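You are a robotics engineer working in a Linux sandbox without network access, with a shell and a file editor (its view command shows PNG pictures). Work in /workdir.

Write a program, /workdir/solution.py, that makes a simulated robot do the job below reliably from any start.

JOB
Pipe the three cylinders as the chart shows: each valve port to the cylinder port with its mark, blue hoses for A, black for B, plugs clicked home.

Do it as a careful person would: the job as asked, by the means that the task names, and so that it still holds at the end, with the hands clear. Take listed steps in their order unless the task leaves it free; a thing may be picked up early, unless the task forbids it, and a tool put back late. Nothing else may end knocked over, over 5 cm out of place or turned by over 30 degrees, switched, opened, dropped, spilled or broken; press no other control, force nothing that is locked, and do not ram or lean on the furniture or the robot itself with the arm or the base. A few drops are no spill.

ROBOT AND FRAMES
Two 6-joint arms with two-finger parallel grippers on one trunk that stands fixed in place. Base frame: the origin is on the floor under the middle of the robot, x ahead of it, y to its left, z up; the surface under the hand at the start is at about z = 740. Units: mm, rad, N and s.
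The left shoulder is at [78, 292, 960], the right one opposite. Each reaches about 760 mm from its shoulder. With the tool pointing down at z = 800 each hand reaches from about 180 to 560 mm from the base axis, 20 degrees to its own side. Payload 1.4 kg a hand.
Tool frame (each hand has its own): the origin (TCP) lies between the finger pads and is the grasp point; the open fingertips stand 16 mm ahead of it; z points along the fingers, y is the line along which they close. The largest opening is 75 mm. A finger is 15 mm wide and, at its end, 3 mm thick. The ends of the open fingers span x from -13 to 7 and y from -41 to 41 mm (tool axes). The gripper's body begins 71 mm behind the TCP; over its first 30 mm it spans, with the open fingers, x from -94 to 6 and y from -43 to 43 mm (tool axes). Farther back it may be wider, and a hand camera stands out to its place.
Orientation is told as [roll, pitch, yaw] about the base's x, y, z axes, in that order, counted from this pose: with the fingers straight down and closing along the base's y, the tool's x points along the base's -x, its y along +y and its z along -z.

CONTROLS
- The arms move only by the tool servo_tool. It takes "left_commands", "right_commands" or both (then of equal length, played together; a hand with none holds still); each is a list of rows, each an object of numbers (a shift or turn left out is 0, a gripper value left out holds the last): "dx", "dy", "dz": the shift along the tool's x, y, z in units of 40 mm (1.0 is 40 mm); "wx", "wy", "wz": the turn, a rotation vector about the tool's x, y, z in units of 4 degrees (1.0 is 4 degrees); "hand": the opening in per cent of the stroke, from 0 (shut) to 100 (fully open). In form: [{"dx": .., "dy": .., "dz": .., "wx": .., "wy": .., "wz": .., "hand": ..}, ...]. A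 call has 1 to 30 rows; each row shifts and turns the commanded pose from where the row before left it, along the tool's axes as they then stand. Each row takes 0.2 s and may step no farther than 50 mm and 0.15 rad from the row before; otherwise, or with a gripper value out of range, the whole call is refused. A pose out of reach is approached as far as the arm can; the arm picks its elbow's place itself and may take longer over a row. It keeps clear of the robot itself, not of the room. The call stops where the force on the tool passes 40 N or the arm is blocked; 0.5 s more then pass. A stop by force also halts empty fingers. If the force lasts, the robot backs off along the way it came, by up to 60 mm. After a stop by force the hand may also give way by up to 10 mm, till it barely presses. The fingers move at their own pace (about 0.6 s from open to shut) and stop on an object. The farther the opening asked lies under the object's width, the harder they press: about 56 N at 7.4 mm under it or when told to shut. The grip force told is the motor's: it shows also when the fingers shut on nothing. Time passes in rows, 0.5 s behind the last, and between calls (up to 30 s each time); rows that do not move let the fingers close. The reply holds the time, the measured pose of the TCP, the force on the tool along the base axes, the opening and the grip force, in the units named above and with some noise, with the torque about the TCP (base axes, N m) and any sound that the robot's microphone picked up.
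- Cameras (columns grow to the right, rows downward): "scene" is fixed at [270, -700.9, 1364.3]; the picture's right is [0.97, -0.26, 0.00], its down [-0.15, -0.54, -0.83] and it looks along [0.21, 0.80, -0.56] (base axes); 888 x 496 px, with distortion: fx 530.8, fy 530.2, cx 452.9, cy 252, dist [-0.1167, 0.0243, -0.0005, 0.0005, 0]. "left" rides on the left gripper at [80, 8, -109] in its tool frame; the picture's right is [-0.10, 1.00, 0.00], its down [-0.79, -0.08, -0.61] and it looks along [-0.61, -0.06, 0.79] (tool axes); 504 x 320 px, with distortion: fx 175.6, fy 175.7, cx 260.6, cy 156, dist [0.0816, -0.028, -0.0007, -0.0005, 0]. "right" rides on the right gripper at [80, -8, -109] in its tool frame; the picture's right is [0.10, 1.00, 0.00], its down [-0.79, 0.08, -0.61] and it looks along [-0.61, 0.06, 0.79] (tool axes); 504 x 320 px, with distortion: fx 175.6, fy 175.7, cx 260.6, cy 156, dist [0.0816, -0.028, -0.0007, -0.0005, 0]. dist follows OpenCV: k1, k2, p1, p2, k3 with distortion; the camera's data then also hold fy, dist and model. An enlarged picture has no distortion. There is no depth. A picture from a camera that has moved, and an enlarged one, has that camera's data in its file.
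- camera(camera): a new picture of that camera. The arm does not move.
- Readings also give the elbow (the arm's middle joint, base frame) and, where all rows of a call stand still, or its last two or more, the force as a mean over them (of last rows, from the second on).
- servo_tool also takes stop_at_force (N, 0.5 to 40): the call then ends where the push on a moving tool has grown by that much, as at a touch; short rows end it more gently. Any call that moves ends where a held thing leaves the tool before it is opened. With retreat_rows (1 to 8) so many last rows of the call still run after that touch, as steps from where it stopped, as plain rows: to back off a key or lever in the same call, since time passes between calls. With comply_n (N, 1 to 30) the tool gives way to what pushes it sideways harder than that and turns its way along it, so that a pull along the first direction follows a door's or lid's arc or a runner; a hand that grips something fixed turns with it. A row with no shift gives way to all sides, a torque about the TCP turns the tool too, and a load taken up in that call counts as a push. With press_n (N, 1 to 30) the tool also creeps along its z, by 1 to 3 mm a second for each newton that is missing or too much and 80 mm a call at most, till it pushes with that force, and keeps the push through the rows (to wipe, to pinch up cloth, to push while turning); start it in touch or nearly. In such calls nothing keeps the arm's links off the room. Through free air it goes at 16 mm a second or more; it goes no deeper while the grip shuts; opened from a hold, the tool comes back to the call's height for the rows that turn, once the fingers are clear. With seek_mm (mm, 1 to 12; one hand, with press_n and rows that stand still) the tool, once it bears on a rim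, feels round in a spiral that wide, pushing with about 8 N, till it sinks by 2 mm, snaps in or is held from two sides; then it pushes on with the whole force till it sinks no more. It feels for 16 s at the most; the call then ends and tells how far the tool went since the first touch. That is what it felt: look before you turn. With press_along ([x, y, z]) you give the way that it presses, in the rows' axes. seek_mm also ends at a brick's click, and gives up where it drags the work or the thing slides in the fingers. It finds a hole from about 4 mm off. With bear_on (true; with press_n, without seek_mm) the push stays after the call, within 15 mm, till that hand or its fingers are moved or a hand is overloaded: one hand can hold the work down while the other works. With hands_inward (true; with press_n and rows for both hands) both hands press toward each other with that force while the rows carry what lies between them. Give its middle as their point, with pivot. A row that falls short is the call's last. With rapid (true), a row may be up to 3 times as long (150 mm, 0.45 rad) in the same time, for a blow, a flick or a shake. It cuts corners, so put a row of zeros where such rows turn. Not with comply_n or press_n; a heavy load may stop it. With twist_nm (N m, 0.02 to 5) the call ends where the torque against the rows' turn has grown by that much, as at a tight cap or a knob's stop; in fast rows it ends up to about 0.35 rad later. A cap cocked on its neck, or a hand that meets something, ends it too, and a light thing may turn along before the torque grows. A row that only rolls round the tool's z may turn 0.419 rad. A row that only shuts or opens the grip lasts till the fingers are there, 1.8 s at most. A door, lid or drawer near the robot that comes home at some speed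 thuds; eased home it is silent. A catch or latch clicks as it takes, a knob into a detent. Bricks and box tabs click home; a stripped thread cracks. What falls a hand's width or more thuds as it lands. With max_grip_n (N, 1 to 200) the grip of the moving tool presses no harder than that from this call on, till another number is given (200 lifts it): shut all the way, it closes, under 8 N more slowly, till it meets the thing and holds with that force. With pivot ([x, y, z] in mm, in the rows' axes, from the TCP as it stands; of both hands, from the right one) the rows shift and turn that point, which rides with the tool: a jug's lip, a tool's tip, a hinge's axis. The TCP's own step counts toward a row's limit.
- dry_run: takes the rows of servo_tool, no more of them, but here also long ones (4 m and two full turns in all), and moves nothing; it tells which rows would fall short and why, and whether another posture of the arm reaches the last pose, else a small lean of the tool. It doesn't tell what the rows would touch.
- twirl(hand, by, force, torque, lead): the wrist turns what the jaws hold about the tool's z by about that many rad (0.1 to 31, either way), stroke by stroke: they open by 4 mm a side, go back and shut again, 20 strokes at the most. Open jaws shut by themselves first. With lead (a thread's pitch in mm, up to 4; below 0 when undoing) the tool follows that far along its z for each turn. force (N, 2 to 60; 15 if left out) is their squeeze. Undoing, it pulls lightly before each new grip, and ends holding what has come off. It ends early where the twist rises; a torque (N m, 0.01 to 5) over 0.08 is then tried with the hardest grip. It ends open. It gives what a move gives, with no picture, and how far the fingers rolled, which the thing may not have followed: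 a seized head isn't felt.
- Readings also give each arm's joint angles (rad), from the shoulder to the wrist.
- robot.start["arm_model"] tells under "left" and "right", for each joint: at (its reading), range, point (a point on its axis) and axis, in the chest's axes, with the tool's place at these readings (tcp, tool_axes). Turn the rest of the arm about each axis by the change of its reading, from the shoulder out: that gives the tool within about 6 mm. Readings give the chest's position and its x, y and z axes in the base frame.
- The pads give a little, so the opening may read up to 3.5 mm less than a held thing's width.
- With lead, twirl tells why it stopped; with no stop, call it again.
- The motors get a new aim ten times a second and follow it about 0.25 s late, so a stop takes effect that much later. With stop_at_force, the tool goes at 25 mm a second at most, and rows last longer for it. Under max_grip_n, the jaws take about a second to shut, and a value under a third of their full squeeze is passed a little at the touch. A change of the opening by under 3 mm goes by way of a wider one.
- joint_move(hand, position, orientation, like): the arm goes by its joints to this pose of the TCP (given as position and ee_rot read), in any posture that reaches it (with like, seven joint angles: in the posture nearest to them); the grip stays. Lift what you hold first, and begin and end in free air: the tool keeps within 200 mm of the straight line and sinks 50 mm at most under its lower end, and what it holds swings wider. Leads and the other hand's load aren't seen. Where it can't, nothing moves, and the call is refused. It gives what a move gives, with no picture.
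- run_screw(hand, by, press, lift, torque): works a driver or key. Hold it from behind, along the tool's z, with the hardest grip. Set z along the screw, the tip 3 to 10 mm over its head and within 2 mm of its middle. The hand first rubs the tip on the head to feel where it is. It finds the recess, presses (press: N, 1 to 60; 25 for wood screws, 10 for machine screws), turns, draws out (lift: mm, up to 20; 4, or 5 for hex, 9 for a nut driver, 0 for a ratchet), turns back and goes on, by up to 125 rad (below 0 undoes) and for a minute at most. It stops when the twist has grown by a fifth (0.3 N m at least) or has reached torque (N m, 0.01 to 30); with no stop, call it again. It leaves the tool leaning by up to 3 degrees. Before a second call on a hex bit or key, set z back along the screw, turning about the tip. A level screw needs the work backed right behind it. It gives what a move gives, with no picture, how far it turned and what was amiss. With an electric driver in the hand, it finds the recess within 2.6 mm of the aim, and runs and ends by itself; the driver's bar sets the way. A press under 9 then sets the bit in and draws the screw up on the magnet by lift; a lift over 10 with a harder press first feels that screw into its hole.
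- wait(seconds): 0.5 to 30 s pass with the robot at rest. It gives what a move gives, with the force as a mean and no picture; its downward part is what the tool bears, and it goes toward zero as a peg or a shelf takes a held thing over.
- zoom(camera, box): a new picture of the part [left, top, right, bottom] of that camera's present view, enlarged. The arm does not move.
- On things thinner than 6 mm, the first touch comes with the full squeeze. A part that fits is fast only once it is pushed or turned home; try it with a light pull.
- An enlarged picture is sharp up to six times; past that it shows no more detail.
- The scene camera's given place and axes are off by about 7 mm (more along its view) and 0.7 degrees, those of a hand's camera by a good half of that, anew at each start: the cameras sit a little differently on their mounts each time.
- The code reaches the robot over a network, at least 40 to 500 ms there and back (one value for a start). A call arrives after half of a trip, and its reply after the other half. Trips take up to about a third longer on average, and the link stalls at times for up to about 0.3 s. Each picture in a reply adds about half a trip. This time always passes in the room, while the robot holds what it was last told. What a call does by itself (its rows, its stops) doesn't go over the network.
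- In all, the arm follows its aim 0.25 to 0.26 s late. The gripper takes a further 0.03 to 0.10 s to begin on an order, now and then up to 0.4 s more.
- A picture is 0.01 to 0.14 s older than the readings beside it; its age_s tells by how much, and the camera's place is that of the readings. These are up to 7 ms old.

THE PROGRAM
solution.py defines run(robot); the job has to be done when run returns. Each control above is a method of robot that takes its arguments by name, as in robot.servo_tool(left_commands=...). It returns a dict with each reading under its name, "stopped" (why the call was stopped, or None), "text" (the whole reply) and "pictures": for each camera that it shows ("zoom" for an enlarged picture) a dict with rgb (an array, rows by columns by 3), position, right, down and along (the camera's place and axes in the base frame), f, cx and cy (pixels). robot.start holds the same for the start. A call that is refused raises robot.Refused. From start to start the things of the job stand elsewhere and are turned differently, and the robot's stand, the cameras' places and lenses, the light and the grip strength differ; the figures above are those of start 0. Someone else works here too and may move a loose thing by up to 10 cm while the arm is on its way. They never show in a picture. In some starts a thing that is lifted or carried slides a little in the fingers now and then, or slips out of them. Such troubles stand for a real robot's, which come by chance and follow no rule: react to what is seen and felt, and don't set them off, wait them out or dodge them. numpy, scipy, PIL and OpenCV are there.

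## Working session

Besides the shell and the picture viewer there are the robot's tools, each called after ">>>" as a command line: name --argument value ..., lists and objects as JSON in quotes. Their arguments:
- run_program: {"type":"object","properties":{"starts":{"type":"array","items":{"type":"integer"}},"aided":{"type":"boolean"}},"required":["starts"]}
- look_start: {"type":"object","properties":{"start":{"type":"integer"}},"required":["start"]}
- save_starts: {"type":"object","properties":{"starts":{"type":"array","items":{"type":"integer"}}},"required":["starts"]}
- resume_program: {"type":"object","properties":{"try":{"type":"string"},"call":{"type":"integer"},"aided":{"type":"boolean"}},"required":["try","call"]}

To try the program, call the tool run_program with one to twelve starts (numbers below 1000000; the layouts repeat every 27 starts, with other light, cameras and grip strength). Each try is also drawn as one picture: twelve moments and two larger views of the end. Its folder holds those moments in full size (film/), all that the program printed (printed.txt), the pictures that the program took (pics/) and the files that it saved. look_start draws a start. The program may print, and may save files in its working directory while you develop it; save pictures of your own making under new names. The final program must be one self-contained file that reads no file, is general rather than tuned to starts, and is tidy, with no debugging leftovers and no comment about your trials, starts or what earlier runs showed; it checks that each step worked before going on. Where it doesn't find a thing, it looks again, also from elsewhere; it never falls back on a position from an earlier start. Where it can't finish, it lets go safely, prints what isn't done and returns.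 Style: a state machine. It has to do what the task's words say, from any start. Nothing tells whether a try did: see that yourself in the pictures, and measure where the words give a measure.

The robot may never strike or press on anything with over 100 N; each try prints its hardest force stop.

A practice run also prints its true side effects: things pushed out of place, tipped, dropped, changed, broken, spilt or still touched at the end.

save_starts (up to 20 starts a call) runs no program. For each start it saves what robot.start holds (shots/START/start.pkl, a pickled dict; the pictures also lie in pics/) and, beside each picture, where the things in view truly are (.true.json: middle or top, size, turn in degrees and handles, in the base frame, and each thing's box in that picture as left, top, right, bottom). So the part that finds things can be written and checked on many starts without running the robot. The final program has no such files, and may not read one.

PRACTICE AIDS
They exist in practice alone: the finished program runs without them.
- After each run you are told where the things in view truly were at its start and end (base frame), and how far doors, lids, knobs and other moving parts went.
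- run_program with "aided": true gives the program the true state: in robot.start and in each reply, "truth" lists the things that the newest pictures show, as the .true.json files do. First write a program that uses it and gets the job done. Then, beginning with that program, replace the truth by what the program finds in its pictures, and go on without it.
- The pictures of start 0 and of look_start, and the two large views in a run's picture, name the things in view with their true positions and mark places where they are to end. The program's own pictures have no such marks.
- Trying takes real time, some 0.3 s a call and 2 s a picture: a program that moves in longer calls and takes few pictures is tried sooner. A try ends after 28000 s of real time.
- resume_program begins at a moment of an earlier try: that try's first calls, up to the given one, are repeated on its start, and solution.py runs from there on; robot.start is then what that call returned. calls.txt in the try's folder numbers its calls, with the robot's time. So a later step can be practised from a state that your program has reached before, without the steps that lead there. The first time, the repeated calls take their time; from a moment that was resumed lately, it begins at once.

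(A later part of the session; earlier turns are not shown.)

```bash
cd /workdir/dev; cat src/e_table.py src/e_zplug.py
```

```text
# ---------------------------------------------------------------- the table: plugs and hoses

PLUG_HEIGHT = 8.0
HEX_END = 13.0
STEM_TIP = 27.0
BOOT_END = 22.0
HOSE_LENGTH = 413.0
TRACE_STEP = 5.0
NO_LINK = 40.0
COLOURS = {'A': 'blue', 'B': 'black'}


@dataclass(eq=False)
class Plug:
    """A loose plug: the middle of its hexagon on the table, and the way its stem points."""
    colour: str
    place: np.ndarray
    heading: float
    score: float = 0.0

    def pose(self):
        return level_frame([*self.place, PLUG_HEIGHT], self.heading)

    def point(self, along):
        return self.place + along * np.array([np.cos(self.heading), np.sin(self.heading)])

    def distances(self, places):
        """How far the places are from the plug's axis, between its boot and its stem."""
        local = (places - self.place) @ self.pose()[:2, :2]
        return np.hypot(local[:, 0] - np.clip(local[:, 0], -BOOT_END, STEM_TIP - 6), local[:, 1])


def patch(along, across):
    return np.array([(x, y) for x in along for y in across], float)


def ramp(values, low, high):
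    return np.clip((values - low) / (high - low), 0, 1)


class TableMap:
    """The table from above, a millimetre a pixel, sorted by colour into layers.
    Where several pictures show a spot, the first one counts."""

    PARTS = (('hose', 2.0, patch((-20, -18, -16, -14.5), (-3.5, 0, 3.5))),
             ('hose', 1.0, patch((-31, -28, -25), (-1, 1))),
             ('steel', 2.0, patch((-10, -5, 0, 5, 10), (-6, -3, 0, 3, 6))),
             ('brass', 1.5, patch((17, 20, 23), (-1.8, 0, 1.8))),
             ('table', 0.6, patch((20, 24, 28), (-7, 7))),
             ('table', 0.5, patch((-8, 0, 8), (-13, 13))),
             ('table', 0.5, patch((-30, -26), (-7, 7))),
             ('table', 0.5, patch((32, 35), (-2, 2))))

    def __init__(self, views, low, high):
        self.low, self.eye = np.array(low, float), views[0][1][:3, 3]
        xs, ys = np.meshgrid(np.arange(low[0], high[0]), np.arange(low[1], high[1]), indexing='ij')
        points = np.dstack([xs, ys, np.full(xs.shape, PLUG_HEIGHT)])
        bare = (xs < -3) | (np.abs(ys) > 445)
        colour, self.known = np.ones(points.shape, np.float32), np.zeros(xs.shape, bool)
        for picture, camera in views:
            local = carried(inverse(camera), points)
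            pixels = picture.pixels(local).astype(np.float32)
            shown = picture.shows(pixels, 1) & bare & (local[..., 2] > 20)
            if shown.any():
                tile = cv2.remap(picture.rgb, pixels, None, cv2.INTER_LINEAR) + 8
                fresh = shown & ~self.known
                colour[fresh] = tile[fresh] / np.median(tile[shown], axis=0)
                self.known |= shown
        self.front = self.front_edge(np.log(colour))
        self.known &= xs > self.front + 2
        colour[~self.known] = 1.0
        small = np.clip(100 * colour[::2, ::2], 1, 255).astype(np.uint8)
        ground = cv2.resize(cv2.medianBlur(small, 31), xs.shape[::-1]).astype(np.float32) / 100
        self.known &= np.abs(np.log(ground)).max(2) < 0.7
        red, green, blue = cv2.split(np.log(colour / ground))
        light, cold = (red + green) / 2, blue - red
        hose = ramp(cold, 0.45, 0.85)
        thing = np.maximum(ramp(np.abs(light), 0.15, 0.4), ramp(np.abs(cold), 0.07, 0.17))
        self.layers = {'blue': hose, 'black': ramp(-light, 0.5, 0.9) * (1 - hose), 'table': 1 - thing,
                       'steel': thing * (1 - hose) * ramp(cold, -0.2, -0.05) * (1 - 0.6 * ramp(-light, 1.0, 1.4)),
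                       'brass': np.maximum(ramp(-cold, 0.03, 0.18), 0.35 * thing * (1 - ramp(cold, 0.0, 0.12)))}
        for name in self.layers:
            self.layers[name][~self.known] = 0.7 if name == 'table' else 0.15

    def front_edge(self, colour):
        """The x at which the table ends towards the robot, or the map does."""
        alike = self.known & (np.abs(colour[..., 1]) < 0.4) & (np.abs(colour[..., 0] - colour[..., 2]) < 0.12)
        bare_rows = alike.sum(1) > 0.2 * self.known.sum(1)
        beyond = np.flatnonzero(np.convolve(bare_rows, np.ones(12))[:int(max(-200 - self.low[0], 0))] == 0)
        return self.low[0] + beyond.max(initial=0)

    def sample(self, layer, places, outside=0.0):
        layer = self.layers[layer] if isinstance(layer, str) else layer
        index = np.moveaxis(places - self.low, -1, 0)
        return map_coordinates(layer, index, order=1, cval=outside)

    def plug_scores(self, colour, poses):
        """How much the map looks like a plug at each (x, y, heading), from 0 to 1."""
        along = np.c_[np.cos(poses[:, 2]), np.sin(poses[:, 2])][:, None]
        across = along[..., ::-1] * [-1, 1]
        total = 0.0
        for layer, weight, points in self.PARTS:
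            places = poses[:, None, :2] + along * points[:, :1] + across * points[:, 1:]
            share = self.sample(colour if layer == 'hose' else layer, places).mean(1)
            floor = 0.3 if layer == 'table' else 0.05
            total = total + weight * np.log(floor + (1 - floor) * share)
        return np.exp(total / sum(part[1] for part in self.PARTS))

    def plugs(self, colour, random):
        """All that looks like a plug of this colour, the likeliest first."""
        boots = np.argwhere(cv2.blur(self.layers[colour], (7, 7))[::2, ::2] > 0.62) * 2 + self.low
        if not len(boots):
            return []
        headings = np.tile(np.arange(36) * np.pi / 18, len(boots))
        ways = np.c_[np.cos(headings), np.sin(headings)]
        poses = np.c_[np.repeat(boots, 36, axis=0) + 17 * ways, headings]
        brass = cv2.blur(self.layers['brass'], (5, 5))
        poses = poses[self.sample(brass, poses[:, :2] + 20 * ways) > 0.08]
        scores, found = self.plug_scores(colour, poses), []
        while len(poses) and scores.max() > 0.25 and len(found) < 14:
            best = poses[scores.argmax()]
            for size in (2.0, 1.5, 1.0, 0.7):
                trials = best + random.normal(size=(150, 3)) * size * [1, 1, 0.05]
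                best = trials[np.argsort(-self.plug_scores(colour, trials))[:10]].mean(0)
            apart = np.linalg.norm(poses[:, :2] - poses[scores.argmax(), :2], axis=1) > 11
            poses, scores = poses[apart], scores[apart]
            found.append(Plug(colour, best[:2], wrapped(best[2]), self.plug_scores(colour, best[None])[0]))
        return found

    def spot(self, point):
        """Where a point above the table shows on the map."""
        return (self.eye + (point - self.eye) * (self.eye[2] - PLUG_HEIGHT) / (self.eye[2] - point[2]))[:2]

    def outlet(self, end):
        """Where the hose leaves a loose plug, or the plug in a port, and the way it runs from there."""
        if isinstance(end, Plug):
            return np.r_[end.point(-BOOT_END), end.heading + np.pi]
        return np.r_[self.spot(carried(home_pose(end), -X * BOOT_END)), np.pi]

    def trace(self, colour, end, length):
        """Follows the hose from one end in even steps, along every way that it may take. For each
        step: the states (x, y, heading), their costs over the best one, and where each came from."""
        own = cv2.GaussianBlur(self.layers[colour], (0, 0), 1.0)
        covered = np.maximum(1 - self.layers['table'], ~self.known)
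        gap = -1.5 * np.log(0.01 + np.maximum(own, 0.25 * covered))
        turns = np.array([0, 0.06, -0.06, 0.14, -0.14, 0.26, -0.26, 0.45, -0.45])
        bend = 1.5 * np.log(1 + (turns / 0.17) ** 2)
        states = self.outlet(end) + np.array([(x, y, h) for x in (-2, 0, 2) for y in (-2, 0, 2) for h in (-0.3, 0, 0.3)])
        steps = [(states, np.zeros(len(states)), None)]
        for _ in range(int(length / TRACE_STEP)):
            states, costs, _ = steps[-1]
            parents = np.repeat(np.arange(len(states)), len(turns))
            headings = (states[:, 2:] + turns).ravel()
            ways = TRACE_STEP * np.c_[np.cos(headings), np.sin(headings)]
            places = states[parents, :2] + ways
            costs = (costs[:, None] + bend).ravel() + sum(
                self.sample(gap, places - back * ways, outside=3.0) for back in (0, 0.5)) / 2
            order = np.argsort(costs)
            cells = np.round(np.c_[places / 2, wrapped(headings) / 0.12])[order] @ [1e6, 1e3, 1]
            kept = order[np.sort(np.unique(cells, return_index=True)[1])[:900]]
            kept = kept[costs[kept] < costs.min() + NO_LINK]
            steps.append((np.c_[places, headings][kept], costs[kept] - costs.min(), parents[kept]))
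        return steps

    def link_costs(self, colour, ends):
        """For each two ends, how badly the map agrees with one hose between them."""
        table = np.full((len(ends), len(ends)), NO_LINK)
        for i, end in enumerate(ends):
            steps = self.trace(colour, end, HOSE_LENGTH + 90)
            states, costs = (np.concatenate([step[k] for step in steps]) for k in (0, 1))
            lengths = np.concatenate([np.full(len(step[1]), n * TRACE_STEP) for n, step in enumerate(steps)])
            for j, other in enumerate(ends):
                loose = isinstance(end, Plug) and isinstance(other, Plug)
                expected, leeway = (HOSE_LENGTH, 8) if loose else (HOSE_LENGTH + 10, 18)
                miss = states - self.outlet(other)
                total = costs + (miss[:, :2] ** 2).sum(1) / 32 + 2 * wrapped(miss[:, 2] + np.pi) ** 2
                total = total + np.hypot(1, (lengths - expected) / leeway) ** 2 / 2
                table[i, j] = min(total.min(), NO_LINK)
        return (table + table.T) / 2


def home_pose(port):
    """The pose of a plug that is home in the port."""
    return frame(PORTS[port] - X * HEX_END)


def pairings(indices):
    """Every way to pair some of the indices off."""
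    if len(indices) < 2:
        return [[]]
    first, rest = indices[0], indices[1:]
    return pairings(rest) + [[(first, other)] + pairs for other in rest
                             for pairs in pairings([k for k in rest if k != other])]


def best_pairs(costs):
    """The likeliest pairing, each pair with how much worse the best pairing without it is."""
    options = sorted((sum(costs[pair] - 0.9 * NO_LINK for pair in pairs), pairs)
                     for pairs in pairings(list(range(len(costs)))))
    least, best = options[0]
    return [(*pair, next(cost for cost, pairs in options if pair not in pairs) - least) for pair in best]


def distinct(plugs):
    """The plugs, likeliest first, without those that mostly lie within a likelier one."""
    kept = []
    for plug in sorted(plugs, key=lambda plug: -plug.score):
        spine = np.array([plug.point(along) for along in np.linspace(-BOOT_END, HEX_END, 8)])
        if all((other.distances(spine) < 10.5).mean() < 0.5 for other in kept):
            kept.append(plug)
    return kept


# ---------------------------------------------------------------- a plug from close by

HEX_CORNER = 8.66
BEVEL = 0.45
BOOT_RADII = (5.9, 3.55)
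STEM_RADIUS = 3.0
PLUG_PROFILE = ((-BOOT_END - 0.01, -BOOT_END, -HEX_END, 0.01 - HEX_END, HEX_END, HEX_END + 0.01, STEM_TIP, STEM_TIP + 0.01),
                (2.5, BOOT_RADII[1], BOOT_RADII[0], 7.4, 7.4, STEM_RADIUS, STEM_RADIUS, 0))


def radial(angle):
    return np.cos(angle) * Z + np.sin(angle) * Y


def plug_edges(colour, roll, eye):
    """The edges of a plug, its hexagon rolled so far, that show from this point of its frame."""
    edges, channel, none = Edges(0.12), NOT_BLUE if colour == 'blue' else LIGHT, np.zeros(3)
    for angle in roll + np.arange(6) * np.pi / 3:
        first, second = HEX_CORNER * radial(angle), HEX_CORNER * radial(angle + np.pi / 3)
        face, neighbour = radial(angle + np.pi / 6), radial(angle - np.pi / 6)
        facing, rear, front = face @ eye > 7.5, -HEX_END * X, HEX_END * X
        if facing:
            edges.line(rear + BEVEL * X + first, rear + BEVEL * X + second, -face, none, LIGHT, 7)
            edges.line(front + first, front + second, face, none, ANY_CHANGE, 7, 0.8)
        else:
            edges.line(rear + first, rear + second, face, none, ANY_CHANGE, 5, 0.6)
        if facing or neighbour @ eye > 7.5:
            edges.line(rear + first, front + first, unit(np.cross(X, eye)), none, ANY_CHANGE, 6, 0.4)
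    edges.circle(-HEX_END * X, Z, Y, BOOT_RADII[0], channel, 28)
    edges.circle(-BOOT_END * X, Z, Y, BOOT_RADII[1], ANY_CHANGE, 14, weight=0.6)
    edges.circle(STEM_TIP * X, Z, Y, STEM_RADIUS, ANY_CHANGE, 10, weight=0.5)
    taper, bearing = (BOOT_RADII[0] - BOOT_RADII[1]) / (BOOT_END - HEX_END), np.arctan2(eye[1], eye[2])
    grazing = np.arccos(np.clip((BOOT_RADII[0] + taper * (eye[0] + HEX_END)) / np.hypot(*eye[1:]), -1, 1))
    for side in (1, -1):
        out = radial(bearing + side * grazing)
        edges.line(BOOT_RADII[0] * out - HEX_END * X, BOOT_RADII[1] * out - BOOT_END * X, out, none, channel, 7)
        out = STEM_RADIUS * radial(bearing + side * np.pi / 2)
        edges.line(out + HEX_END * X, out + STEM_TIP * X, out, none, ANY_CHANGE, 6, 0.6)
    points = edges.rows[:, None, :3]
    rays = points + unit(eye - points) * np.arange(0.5, 40)[:, None]
    covered = np.linalg.norm(rays[..., 1:], axis=-1) < np.interp(rays[..., 0], *PLUG_PROFILE) - 0.15
    return edges.only(~covered.any(1))


class Grain:
    """Where a picture has edges, faint or strong, and which way they run: a complex number of
    twice the edge's angle for each pixel."""

    def __init__(self, picture):
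        self.picture, self.blurs = picture, {}
        lifted = cv2.GaussianBlur(16 * np.sqrt(picture.rgb + 4), (0, 0), 0.9)
        squares = ((np.gradient(lifted, axis=1) + 1j * np.gradient(lifted, axis=0)) ** 2).mean(2)
        squares = squares / (cv2.GaussianBlur(np.abs(squares), (0, 0), 3) + 0.5 * np.abs(squares) + GRAIN_K)
        self.field = np.dstack([squares.real, squares.imag]).astype(np.float32)

    def scores(self, edges, seen, centre, twists, blur):
        """The mean agreement with the edges, blurred by so many mm, for each twist of the pose."""
        rows, _, normals, scale = edges.in_view(self.picture, seen)
        if not len(rows):
            return np.zeros(len(twists))
        sigma = round(max(blur * np.median(scale), 0.5), 1)
        if sigma not in self.blurs:
            self.blurs[sigma] = cv2.GaussianBlur(self.field, (0, 0), sigma)
        turns = Rotation.from_rotvec(twists[:, 3:]).as_matrix()
        points = (rows[:, :3] - centre) @ turns.transpose(0, 2, 1) + centre + twists[:, None, :3]
        pixels = self.picture.pixels(carried(seen, points)).astype(np.float32)
        doubled = np.c_[normals[:, 0] ** 2 - normals[:, 1] ** 2, 2 * normals[:, 0] * normals[:, 1]]
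        return (cv2.remap(self.blurs[sigma], pixels, None, cv2.INTER_LINEAR) * doubled).sum(2) @ rows[:, 13] / edges.rows[:, 13].sum()


GRAIN_K = 1.0


def fit_plug(picture, colour, expected, doubt, random):
    """The pose of a plug in the camera's frame, near the expected one, and how well its edges agree.
    The doubt is that of a twist about the middle of the hexagon's rear face."""
    grain, centre, starts, fits = Grain(picture), -HEX_END * X, [], []
    for roll in np.arange(5) * np.pi / 15:
        edges = plug_edges(colour, roll, inverse(expected)[:3, 3])
        twists = random.multivariate_normal(np.zeros(6), doubt, 5000)
        for twist in twists[np.argsort(-grain.scores(edges, expected, centre, twists, 0.5))[:6]]:
            seen = expected @ twist_frame(twist, centre)
            for blur in (0.4, 0.3, 0.2):
                trials = random.multivariate_normal(np.zeros(6), blur ** 2 * sight_doubt(seen), 250)
                scores = grain.scores(edges, seen, centre, trials, blur)
                seen = seen @ twist_frame(trials[np.argsort(-scores)[:3]].mean(0), centre)
            starts.append((scores.max(), roll, seen))
    for _, roll, seen in sorted(starts, key=lambda start: -start[0])[:8]:
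        edges = plug_edges(colour, roll, inverse(seen)[:3, 3])
        seen, _, _, share = edges.fit([picture], seen, centre, doubt + spread(0, [6, 0, 0]), (0.7, 0.5, 0.4, 0.3))
        fits.append((grain.scores(edges, seen, centre, np.zeros((1, 6)), 0.1)[0], share, seen, edges))
    return max(fits, key=lambda fit: fit[0])


def sight_doubt(seen):
    """How a pose that looks nearly right may still be off: mostly along the line of sight."""
    sight = unit(inverse(seen)[:3, 3])
    return spread(1.2, [9, 6, 4]) + 60 * np.pad(np.outer(sight, sight), (0, 3))
```

```bash
cd /workdir/dev; cat src/f_plan.py src/g_job.py
```

```text
# ---------------------------------------------------------------- room to move, grasps and plans

TILT = np.radians(30)
FINGERTIP_DROP = 17.2
BEHIND_MIDDLE = 6.5
HOVER = 90.0
HOSE_REACH = 385.0
RIG_BOXES = [((0, -439, 0), (104, 439, 11)), ((0, -115, 0), (60, 115, 76)), ((20, -115, 0), (60, 115, 96)),
             ((0, 186, 0), (34, 440, 76)), ((0, -440, 0), (34, -186, 76)), ((50, -130, 0), (84, 130, 154))]
GRASP_ANGLES = [(0, 0), (12, 0), (24, 0), (0, 12), (12, 12), (-12, 12), (0, 22), (12, 22), (-12, 22), (24, 12)]


@lru_cache
def gripper_points(opening):
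    """Points on the fingers, the body and the camera, in the tool's frame."""
    depths = np.linspace(-13, 71, 11)
    fronts = np.interp(depths, (-16, 4, 20, 33, 41, 46), (-2, -18, -33, -52, -74, -93))
    widths = opening / 2 + np.interp(depths, (-14, 14, 30, 50, 70), (2, 7, 12, 20, 25))
    fingers = [grid(np.linspace(front, 7, 6), (-width, width), [-depth])
               for depth, front, width in zip(depths, fronts, widths)]
    return np.vstack([*fingers, grid(np.linspace(-94, 6, 8), np.linspace(-43, 43, 6), (-71, -101)),
                      grid(np.linspace(60, 105, 4), np.linspace(-30, 30, 5), (-100, -135))])


class Room:
    """What the gripper has to keep clear of: the rig, the plugs in it and the robot's own foot."""

    def __init__(self, plugged):
        sticking_out = [(mouth - [BOOT_END + HEX_END if port in plugged else 0, 9, 9], mouth + [FITTING, 9, 9])
                        for port, mouth in PORTS.items()]
        self.low, self.high = np.array(RIG_BOXES + sticking_out, float).transpose(1, 0, 2)

    def clearance(self, arm, pose, opening):
        points = carried(pose, gripper_points(round(opening)))
        outside = np.maximum(np.maximum(self.low - points[:, None], points[:, None] - self.high), 0)
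        return min(np.sqrt((outside ** 2).sum(-1).min()), carried(arm.rig(), points)[:, 0].min() - 100)

    def admits(self, arm, poses, opening, margin=3.5):
        """Whether the gripper has room in all these poses, and the arm reaches the first and the last."""
        return (all(self.clearance(arm, pose, opening) > margin for pose in poses)
                and all(arm.solve(pose) is not None for pose in (poses[0], poses[-1])))


@dataclass(eq=False)
class Grasp:
    """A way to take a plug from the table: the tool swung off the plug's heading and leant sideways."""
    arm: Arm
    plug: Plug
    swing: float = 0.0
    lean: float = 0.0
    cost: float = 0.0

    def opening(self):
        return 27 + 24 * abs(np.sin(self.swing)) - 8 * abs(self.lean)

    def rise(self, opening):
        """How far the TCP stands over the plug's axis when the lower fingertip touches the table."""
        return FINGERTIP_DROP + ((opening / 2 + 2) * abs(np.sin(self.lean)) - PLUG_HEIGHT) / np.cos(self.lean)

    def pose(self, height=0.0):
        axes = rotation(Z * (self.plug.heading + self.swing)) @ rotation(X * self.lean)
        place = self.plug.pose()[:3, 3] + axes @ [-BEHIND_MIDDLE, 0, self.rise(self.opening()) + height]
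        return frame(place, axes @ tool_axes(0, TILT))

    def held(self):
        """The plug's pose in the tool's frame, once the fingers have lined it up."""
        plug = level_frame((BEHIND_MIDDLE, 0, -self.rise(16)), 0 if self.forward() else np.pi)
        return frame(axes=tool_axes(0, TILT).T) @ plug

    def forward(self):
        return np.cos(self.swing) > 0

    def fits(self, room):
        return room.admits(self.arm, [self.pose(height) for height in (0, 20, 40, 65, HOVER)], self.opening())


def insertion(arm, port, held, room):
    """The plug's pose at home in the port, rolled as the arm needs it; None if the arm can't get there."""
    for roll in np.radians([0, -12, 12, -24, 24]):
        home = home_pose(port) @ frame(axes=rotation(X * roll))
        if room.admits(arm, [shifted(home, -X * gap) @ inverse(held) for gap in (-2, 20, 45)], 26, margin=1.0):
            return home
    return None


def other_port(port):
    return 'cylinder' if port[0] == 'valve' else 'valve', port[1]


def open_ports(plugged):
    """The ports that may come next. A begun hose is finished first; the hoses of the upper
    cylinder come last, as they hang in front of the valve block."""
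    left = [port for port in PORTS if port not in plugged]
    lower = [port for port in left if port[1][0] != '2']
    begun = [port for port in lower if other_port(port) in plugged]
    return begun or lower or [port for port in left if port[0] == 'valve'] or left


@dataclass
class Move:
    """A plug to take, and either the port to put it into or the spot to lay it down on first."""
    grasp: Grasp
    port: tuple
    spot: Plug = None
    cost: float = 0.0


class Planner:
    """Chooses the next move from one look at the table."""

    def __init__(self, arms, plugged, table, plugs, misses):
        self.arms, self.plugged, self.table, self.plugs, self.misses = arms, plugged, table, plugs, misses
        self.room, self.known_grasps = Room(plugged), {}
        self.hoses = np.maximum(table.layers['blue'], table.layers['black'])
        self.inserters = {port: [arm for arm in arms if insertion(
            arm, port, Grasp(arm, None).held(), self.room) is not None] for port in PORTS if port not in plugged}

    def clutter(self, plug, along, across):
        """From 0 to 1: how much of other hoses and plugs lies on this patch round the plug."""
        places = plug.place + patch(along, across) @ plug.pose()[:2, :2].T
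        taken = self.table.sample(self.hoses, places, outside=1.0)
        for other in self.plugs:
            if np.linalg.norm(other.place - plug.place) > 5:
                taken = np.maximum(taken, other.distances(places) < 8)
        return np.sort(taken)[-4:].mean()

    def grasp(self, plug, arm, backward=False):
        """The arm's best way to take the plug, or None."""
        if (plug, arm, backward) not in self.known_grasps:
            options = [Grasp(arm, plug, side * swing + np.pi * backward, side * lean, 5 * abs(swing) + 10 * lean)
                       for swing, lean in np.radians(GRASP_ANGLES) for side in (1, -1)]
            crowding = 8 * self.clutter(plug, np.arange(-10, 9, 3), (-16, -14, -12, 12, 14, 16))
            stretch = max(-arm.sign * carried(arm.rig(), [*plug.place, 0])[1], 0) / 60
            for option in options:
                option.cost += crowding + stretch + sum(
                    3 + 4 * (miss.arm is arm and (miss.swing, miss.lean) == (option.swing, option.lean))
                    for miss in self.misses if np.linalg.norm(miss.plug.place - plug.place) < 15)
            options.sort(key=lambda option: option.cost)
            self.known_grasps[plug, arm, backward] = next((o for o in options if o.fits(self.room)), None)
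        return self.known_grasps[plug, arm, backward]

    def direct(self, plug, port):
        """The best grasp that takes the plug straight to the port, or None."""
        grasps = [self.grasp(plug, arm) for arm in self.inserters[port]]
        return min(filter(None, grasps), key=lambda grasp: grasp.cost, default=None)

    def handover(self, plug, port):
        """A move that lays the plug down where an arm can take it on to the port, or None."""
        grasps = [self.grasp(plug, arm, backward) for backward in (False, True) for arm in self.arms]
        anchor = home_pose(other_port(port))[:2, 3] if other_port(port) in self.plugged else None
        options = []
        for x, y in grid((-110, -135, -160, -185), np.arange(-300, 301, 30)):
            place = np.array([x, y], float)
            if np.linalg.norm(place - plug.place) > 30 and (anchor is None or np.linalg.norm(place - anchor) < HOSE_REACH):
                for heading in np.radians([0, -35, 35, -70, 70, -100, 100]):
                    spot = Plug(plug.colour, place, heading)
                    detour = np.linalg.norm(place - plug.place) + abs(y - PORTS[port][1])
                    options.append((12 * self.clutter(spot, np.arange(-25, 31, 4), np.arange(-22, 23, 4))
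                                    + detour / 100 + abs(heading), spot))
        for cost, spot in sorted(options, key=lambda option: option[0])[:250]:
            if any(Grasp(arm, spot).fits(self.room) for arm in self.inserters[port]):
                for grasp in sorted(filter(None, grasps), key=lambda grasp: grasp.cost + 5 * (not grasp.forward())):
                    if Grasp(grasp.arm, spot, 0 if grasp.forward() else np.pi).fits(self.room):
                        return Move(grasp, port, spot, 10 + grasp.cost)
        return None

    def outlook(self, plug, partner, port):
        """What it costs beyond the grasp to begin this hose with this plug at this port."""
        here, there = PORTS[port][:2], PORTS[other_port(port)][:2]
        crossed = (plug.place[1] - partner.place[1]) * (here[1] - there[1]) < 0
        cost = crossed * abs(here[1] - there[1]) / 15 + np.linalg.norm(here - plug.place) / 150
        cost += np.interp(max(plug.place[0], partner.place[0]), (-280, -90, -25), (35, 22, 0))
        cost += 4 * sum(other is not plug and other.place[0] > -85 and abs(other.place[1] - here[1]) < 110
                        for other in self.plugs)
        way = partner.place - (here - [60, 0])
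        if np.linalg.norm(way) > HOSE_LENGTH:
            partner = Plug(plug.colour, here - [60, 0] + HOSE_LENGTH * unit(way), np.arctan2(way[1], way[0]))
        grasp = self.direct(partner, other_port(port))
        return cost + (8 if grasp is None else grasp.cost / 2)

    def choose(self, links):
        """The cheapest move, given which ends belong to one hose; None if there is none."""
        wishes = []
        for port in open_ports(self.plugged):
            for end, partner in links + [link[::-1] for link in links]:
                if isinstance(end, Plug) and end.colour == COLOURS[port[1][1]]:
                    if partner == other_port(port):
                        wishes.append((0.0, end, port))
                    elif isinstance(partner, Plug) and other_port(port) not in self.plugged:
                        wishes.append((self.outlook(end, partner, port), end, port))
        best, handovers = None, 0
        for cost, plug, port in sorted(wishes, key=lambda wish: wish[0] + 10 * (self.direct(*wish[1:]) is None)):
            grasp, move = self.direct(plug, port), None
            if grasp is not None:
                move = Move(grasp, port, cost=grasp.cost)
            elif handovers < 3 and (best is None or cost + 10 < best.cost):
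                move, handovers = self.handover(plug, port), handovers + 1
            if move is not None and (best is None or cost + move.cost < best.cost):
                best = replace(move, cost=cost + move.cost)
        return best


# ---------------------------------------------------------------- the job

STEM = STEM_TIP - HEX_END
STAND_OFF = STEM + 25
SURE_LINK = 8.0
MAX_TROUBLES = 40
SURVEY_TILES = {STROKE: ((0, 0, 176, 112), (164, 0, 340, 112), (328, 0, 504, 112), (172, 84, 348, 196)),
                0: ((60, 84, 250, 205), (270, 84, 460, 205))}
SURVEY_PLACES = ((-225, 20, 275), (-205, 200, 245), (-205, -200, 245), (-170, 90, 200), (-170, -90, 200))
CALIBRATION_VIEWS = (((-90, 280, 150), 0, 30, (0, 272, 50)), ((-130, 300, 160), 55, 25, (0, 344, 50)),
                     ((-150, 80, 170), -65, 30, (0, 0, 60)), ((-60, 50, 130), 0, 30, (0, 50, 60)))
AIM_OFFSETS = ((0, 0.6), (0, 2.5), (0, -2), (2.2, 0.6), (-2.2, 0.6), (0, 4.5))


def same_end(one, other):
    if isinstance(one, Plug) and isinstance(other, Plug):
        return np.linalg.norm(one.place - other.place) < 12 and abs(wrapped(one.heading - other.heading)) < 0.5
    return one == other


def name(port):
    return ' '.join(port)


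class Piping:
    """A state machine: each state does one step, checks it and returns the next state."""

    def __init__(self, robot):
        self.robot, self.random = robot, np.random.default_rng(0)
        self.arms = [Arm(robot, side) for side in ('right', 'left')]
        self.arm = self.arms[1]
        self.plugged, self.links, self.misses, self.tables = set(), [], [], []
        self.move, self.held, self.home, self.tries = None, None, None, 0

    def run(self):
        state, troubles = self.calibrate, 0
        while state is not None:
            try:
                state = state()
            except (Trouble, self.robot.Refused) as trouble:
                print(f'{state.__name__}: {trouble}')
                troubles += 1
                state = self.recover if troubles < MAX_TROUBLES else None
        self.finish()

    # ---- moves

    def anchored(self, pose):
        """The pose, drawn in as far as a held plug's hose needs if its other end is plugged."""
        if self.held is None or other_port(self.move.port) not in self.plugged:
            return pose
        way = carried(pose @ self.held, -X * BOOT_END) - carried(home_pose(other_port(self.move.port)), -X * BOOT_END)
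        return shifted(pose, -unit(way) * max(np.linalg.norm(way) - HOSE_REACH, 0))

    def travel(self, goal, opening=None):
        """Takes the working arm to the goal, by way of higher places if the straight way is not clear."""
        arm, room = self.arm, Room(self.plugged)
        arm.take_up_aim()
        arm.correction = np.eye(4)
        start, width = arm.pose(), max(arm.opening, opening or 0)
        margin = min(15, room.clearance(arm, start, width), room.clearance(arm, goal, width)) - 2
        first, last = (self.anchored(frame((min(pose[0, 3], -120), pose[1, 3], max(pose[2, 3], 150)), pose[:3, :3]))
                       for pose in (start, goal))
        drawn_in = shifted(start, [-25, 40 * arm.sign, 60])
        for detour in ([], [last], [first], [first, last], [shifted(start, 50 * Z), shifted(goal, 50 * Z)], [drawn_in]):
            if all(arm.solve(pose, margin=0.05) is not None for pose in detour):
                passed = [arm.pose(joints) for joints in arm.path([*detour, goal], 15)]
                if all(room.clearance(arm, pose, width) > margin
                       and pose[2, 3] > min(start[2, 3], goal[2, 3]) - 15 for pose in passed):
                    if arm.move(*detour, goal, opening=opening) and np.linalg.norm((arm.pose() - goal)[:3, 3]) < 15:
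                        return
                    raise Trouble(f'the {arm.side} arm was stopped on its way')
        raise Trouble(f'the {arm.side} arm has no clear way')

    def park(self):
        arm = self.arm
        self.travel(inverse(arm.rig()) @ frame((240, arm.sign * 420, 990), tool_axes(0, 0.25)), STROKE)

    def switch_to(self, arm):
        if arm is not self.arm:
            self.park()
            self.arm = arm

    def look_at_rig(self, pose, point):
        self.travel(pose, STROKE)
        pictures = [Picture(self.arm), Picture(self.arm, zoom_box(self.arm, point, 3))]
        return locate(self.arm, pictures, rig_edges(self.plugged), self.random)

    # ---- states

    def calibrate(self):
        """Each arm finds its own fingers, then the rig, and looks at it from several sides."""
        for arm, other in (self.arms, self.arms[::-1]):
            if len(arm.calibration.views) >= 3:
                continue
            self.switch_to(arm)
            if not arm.calibration.views:
                find_fingers(arm, Picture(arm), self.random)
                if other.calibration.views:
                    arm.calibration.expect(slice(0, 4), other.calibration.values[:4], [10, 10, 6, 0.02])
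            mirror = np.array([1, arm.sign, 1])
            poses = [frame(mirror * place, tool_axes(0, 0.4)) for place in (
                (-110, 90, 230), (-150, 60, 220), (-120, 200, 220), (-130, -40, 230), (-70, 130, 230))]
            if not any(arm.solve(pose) is not None and self.look_at_rig(pose, [0, pose[1, 3], 60]) for pose in poses):
                raise Trouble('the rig is not in sight')
            for place, heading, tilt, point in CALIBRATION_VIEWS:
                pose = frame(mirror * place, tool_axes(np.radians(heading * arm.sign), np.radians(tilt)))
                if arm.solve(pose) is not None:
                    self.look_at_rig(pose, mirror * point)
            if len(arm.calibration.views) < 3:
                raise Trouble('the rig was made out in too few views')
        return self.survey

    def survey(self):
        """Maps the table, from another place each time, until there is a move to make."""
        if len(self.plugged) == len(PORTS):
            return self.inspect
        if len(self.tables) == len(SURVEY_PLACES):
            raise Trouble('no plug can be taken')
        place = np.array(SURVEY_PLACES[len(self.tables)]) * [1, self.arm.sign, 1]
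        for arm, tilt in ((arm, tilt) for arm in sorted(self.arms, key=lambda arm: arm is not self.arm)
                          for tilt in (0.12, 0.2, 0.3)):
            pose = frame(place, tool_axes(0.1 * arm.sign, tilt))
            if arm.solve(pose) is not None and (abs(place[1]) < 50 or arm.sign * place[1] > 0):
                break
        else:
            raise Trouble('no arm reaches the place to look from')
        self.switch_to(arm)
        self.travel(pose, STROKE)
        pictures = [Picture(arm)] + [Picture(arm, box) for box in SURVEY_TILES[STROKE]]
        locate(arm, pictures, rig_edges(self.plugged), self.random)
        arm.play([arm.chain.backward(arm.aim, arm.joints)] * 3, 0)
        pictures += [Picture(arm, box) for box in SURVEY_TILES[0]]
        table = TableMap([(picture, arm.camera(picture.joints)) for picture in pictures[::-1]], (-330, -560), (20, 560))
        self.tables.append((table, table.plugs('blue', self.random) + table.plugs('black', self.random)))
        return self.plan

    def plan(self):
        """Works out which ends belong together and chooses the next move."""
        plugs = [plug for plug in distinct(sum((found for _, found in self.tables), [])) if plug.score > 0.5]
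        links = []
        for letter, colour in COLOURS.items():
            done = [port for port in self.plugged if port[1][1] == letter]
            ends = [plug for plug in plugs if plug.colour == colour][:8 - len(done)]
            ends += [port for port in done if other_port(port) not in done]
            if len(done) < 6 and len(ends) > 1:
                costs = np.min([table.link_costs(colour, ends) for table, _ in self.tables], axis=0)
                for one, other, margin in self.links:
                    known = np.outer([same_end(one, end) for end in ends], [same_end(other, end) for end in ends])
                    costs = costs - (known | known.T) * min(margin, 15)
                links += [(ends[i], ends[j], margin) for i, j, margin in best_pairs(costs)]
        sure = [(one, other) for one, other, margin in links
                if margin > SURE_LINK or isinstance(one, Plug) and isinstance(other, Plug)]
        self.move = Planner(self.arms, self.plugged, self.tables[0][0], plugs, self.misses).choose(sure)
        if self.move is None:
            return self.survey
        self.links, self.tables = links, []
        return self.pick

    def pick(self):
        """Looks at the plug from close by, takes it and lifts it."""
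        grasp = self.move.grasp
        arm, opening = grasp.arm, grasp.opening()
        self.misses.append(grasp)
        self.switch_to(arm)
        self.travel(grasp.pose(HOVER), opening)
        locate(arm, [Picture(arm)], rig_edges(self.plugged), self.random)
        picture = Picture(arm, zoom_box(arm, grasp.plug.pose()[:3, 3], 2.8))
        table = TableMap([(picture, arm.camera(picture.joints))], grasp.plug.place - 70, grasp.plug.place + 70)
        seen = [plug for plug in distinct(table.plugs(grasp.plug.colour, self.random))
                if plug.score > 0.45 and same_end(plug, grasp.plug)]
        if not seen:
            raise Trouble('the plug is not where it was seen')
        grasp = replace(grasp, plug=seen[0])
        self.steer(grasp.pose(22), np.zeros(3), 1.2, step=20)
        arm.move(grasp.pose(-1), step=9, learn=False)
        arm.play([arm.solve(grasp.pose(-2.5), arm.joints, 0.0) + arm.droop] * 4, 0)
        if not 13 < arm.opening < 18.2:
            raise Trouble(f'the fingers shut to {arm.opening:.0f} mm, not on the plug alone')
        self.held, self.tries = grasp.held(), 0
        arm.move(self.anchored(grasp.pose(HOVER)), step=20)
        self.check_grip()
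        return self.align if self.move.spot is None else self.lay_down

    def check_grip(self):
        if self.arm.opening < 12:
            self.held = None
            raise Trouble('the plug slipped from the fingers')

    def steer(self, goal, point, tolerance, step):
        """Moves until a point of the tool is on the line along which it has to go on."""
        for _ in range(4):
            if not self.arm.move(goal, step=step):
                raise Trouble(f'the {self.arm.side} arm was stopped')
            miss = carried(self.arm.pose(), point) - carried(goal, point)
            if np.linalg.norm(miss * ([0.3, 1, 1] if self.held is not None else [1, 1, 0.3])) < tolerance:
                break

    def lay_down(self):
        """Lays the held plug on the chosen spot, to be taken anew."""
        spot = Grasp(self.arm, self.move.spot, 0 if self.move.grasp.forward() else np.pi)
        self.travel(spot.pose(HOVER))
        self.arm.move(spot.pose(2), step=18, learn=False)
        self.let_go(spot.pose(HOVER))
        self.relink(self.move.spot)
        return self.survey

    def let_go(self, retreat):
        self.arm.grip(26)
        self.held = None
        self.arm.move(retreat, step=18, learn=False)

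    def relink(self, end):
        """Notes where the plug that was taken is now."""
        taken = self.move.grasp.plug
        self.links = [(*(end if one is taken else one for one in link[:2]), link[2]) for link in self.links]

    def align(self):
        """Brings the plug before its port, and sees exactly how both lie."""
        arm, port = self.arm, self.move.port
        home = insertion(arm, port, self.held, Room(self.plugged))
        if home is None:
            raise Trouble(f'the plug sits too badly in the fingers for {name(port)}')
        stand_off = shifted(home, -X * STAND_OFF) @ inverse(self.held)
        if self.tries == 0:
            self.travel(self.anchored(shifted(stand_off, [-35, 0, 35])))
        arm.move(stand_off, step=15)
        self.check_grip()
        close = Picture(arm, zoom_box(arm, carried(arm.pose() @ self.held, 5 * X), 5.5))
        self.held = find_held(arm, close, self.held, self.move.grasp.plug.colour, self.random)
        pictures = [Picture(arm), Picture(arm, zoom_box(arm, PORTS[port], 2.2)), close]
        for picture in pictures:
            picture.hide(carried(inverse(arm.true_mount()) @ self.held, grid((-45, 16), (-10, 10), (-10, 10))))
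        locate(arm, pictures, rig_edges(self.plugged), self.random)
        self.home, arm.sounds = home, ''
        return self.enter

    def tool_at(self, depth):
        """The tool's pose with the stem so deep in the port."""
        return self.home @ frame(X * (depth - STEM)) @ inverse(self.held)

    def depth(self):
        return carried(inverse(self.home) @ self.arm.pose() @ self.held, X * STEM)[0]

    def enter(self):
        """Slides the stem into the bore; where it meets the rim instead, backs off and aims anew."""
        arm = self.arm
        self.home = shifted(self.home, [0, *AIM_OFFSETS[self.tries]])
        self.steer(self.tool_at(-5), carried(self.held, X * STEM_TIP), 0.7, step=7)
        arm.move(self.tool_at(9), step=3.5, learn=False)
        arm.push(self.tool_at(12), X, (2, 4, 6, 6))
        if self.depth() > 5.5:
            return self.press
        return self.back_out

    def back_out(self):
        self.arm.move(self.tool_at(-20), step=7, learn=False)
        self.arm.take_up_aim()
        self.tries += 1
        if self.tries == len(AIM_OFFSETS):
            raise Trouble(f'the plug does not go into {name(self.move.port)}')
        return self.align

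    def press(self):
        """Pushes the plug, harder each time, until it is heard to snap home."""
        arm = self.arm
        for force in (24, 30, 34):
            arm.push(self.tool_at(STEM + 2), X, [*np.arange(8, force + 1, 2), force])
            arm.push(arm.pose(), X, (8, 2))
            if 'snap' in arm.sounds:
                return self.release
        return self.back_out

    def release(self):
        self.plugged.add(self.move.port)
        self.relink(self.move.port)
        self.misses = []
        self.let_go(shifted(self.arm.pose(), [-12, 0, 60]))
        return self.confirm

    def confirm(self):
        Picture(self.arm, zoom_box(self.arm, PORTS[self.move.port] - 10 * X, 5))
        return self.survey

    def inspect(self):
        return None

    def recover(self):
        """Frees the hand, a held plug being laid on the table first, and starts over from a fresh look."""
        arm = self.arm
        self.tables = []
        if self.held is not None:
            self.move.spot = Plug(self.move.grasp.plug.colour, np.array([-130, arm.pose()[1, 3]]), 0.0)
            return self.lay_down
        if arm.pose()[2, 3] < HOVER:
            pose = arm.pose()
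            up = pose[:3, :3] @ [-np.sin(TILT), 0, -np.cos(TILT)]
            retreats = [shifted(pose, HOVER * up + aside) for aside in (0, [-15, 30 * arm.sign, 0], [-40, 70 * arm.sign, 0])]
            self.let_go(next((pose for pose in retreats if arm.solve(pose, margin=0.05) is not None), retreats[0]))
        return self.calibrate

    def finish(self):
        """Takes both hands clear and tells what is left."""
        try:
            self.park()
        except (Trouble, self.robot.Refused) as trouble:
            print(f'finish: {trouble}')
        left = [name(port) for port in PORTS if port not in self.plugged]
        print('Not done: no plug is home in ' + ', '.join(left) if left else 'All six hoses are piped.')


def run(robot):
    Piping(robot).run()
```

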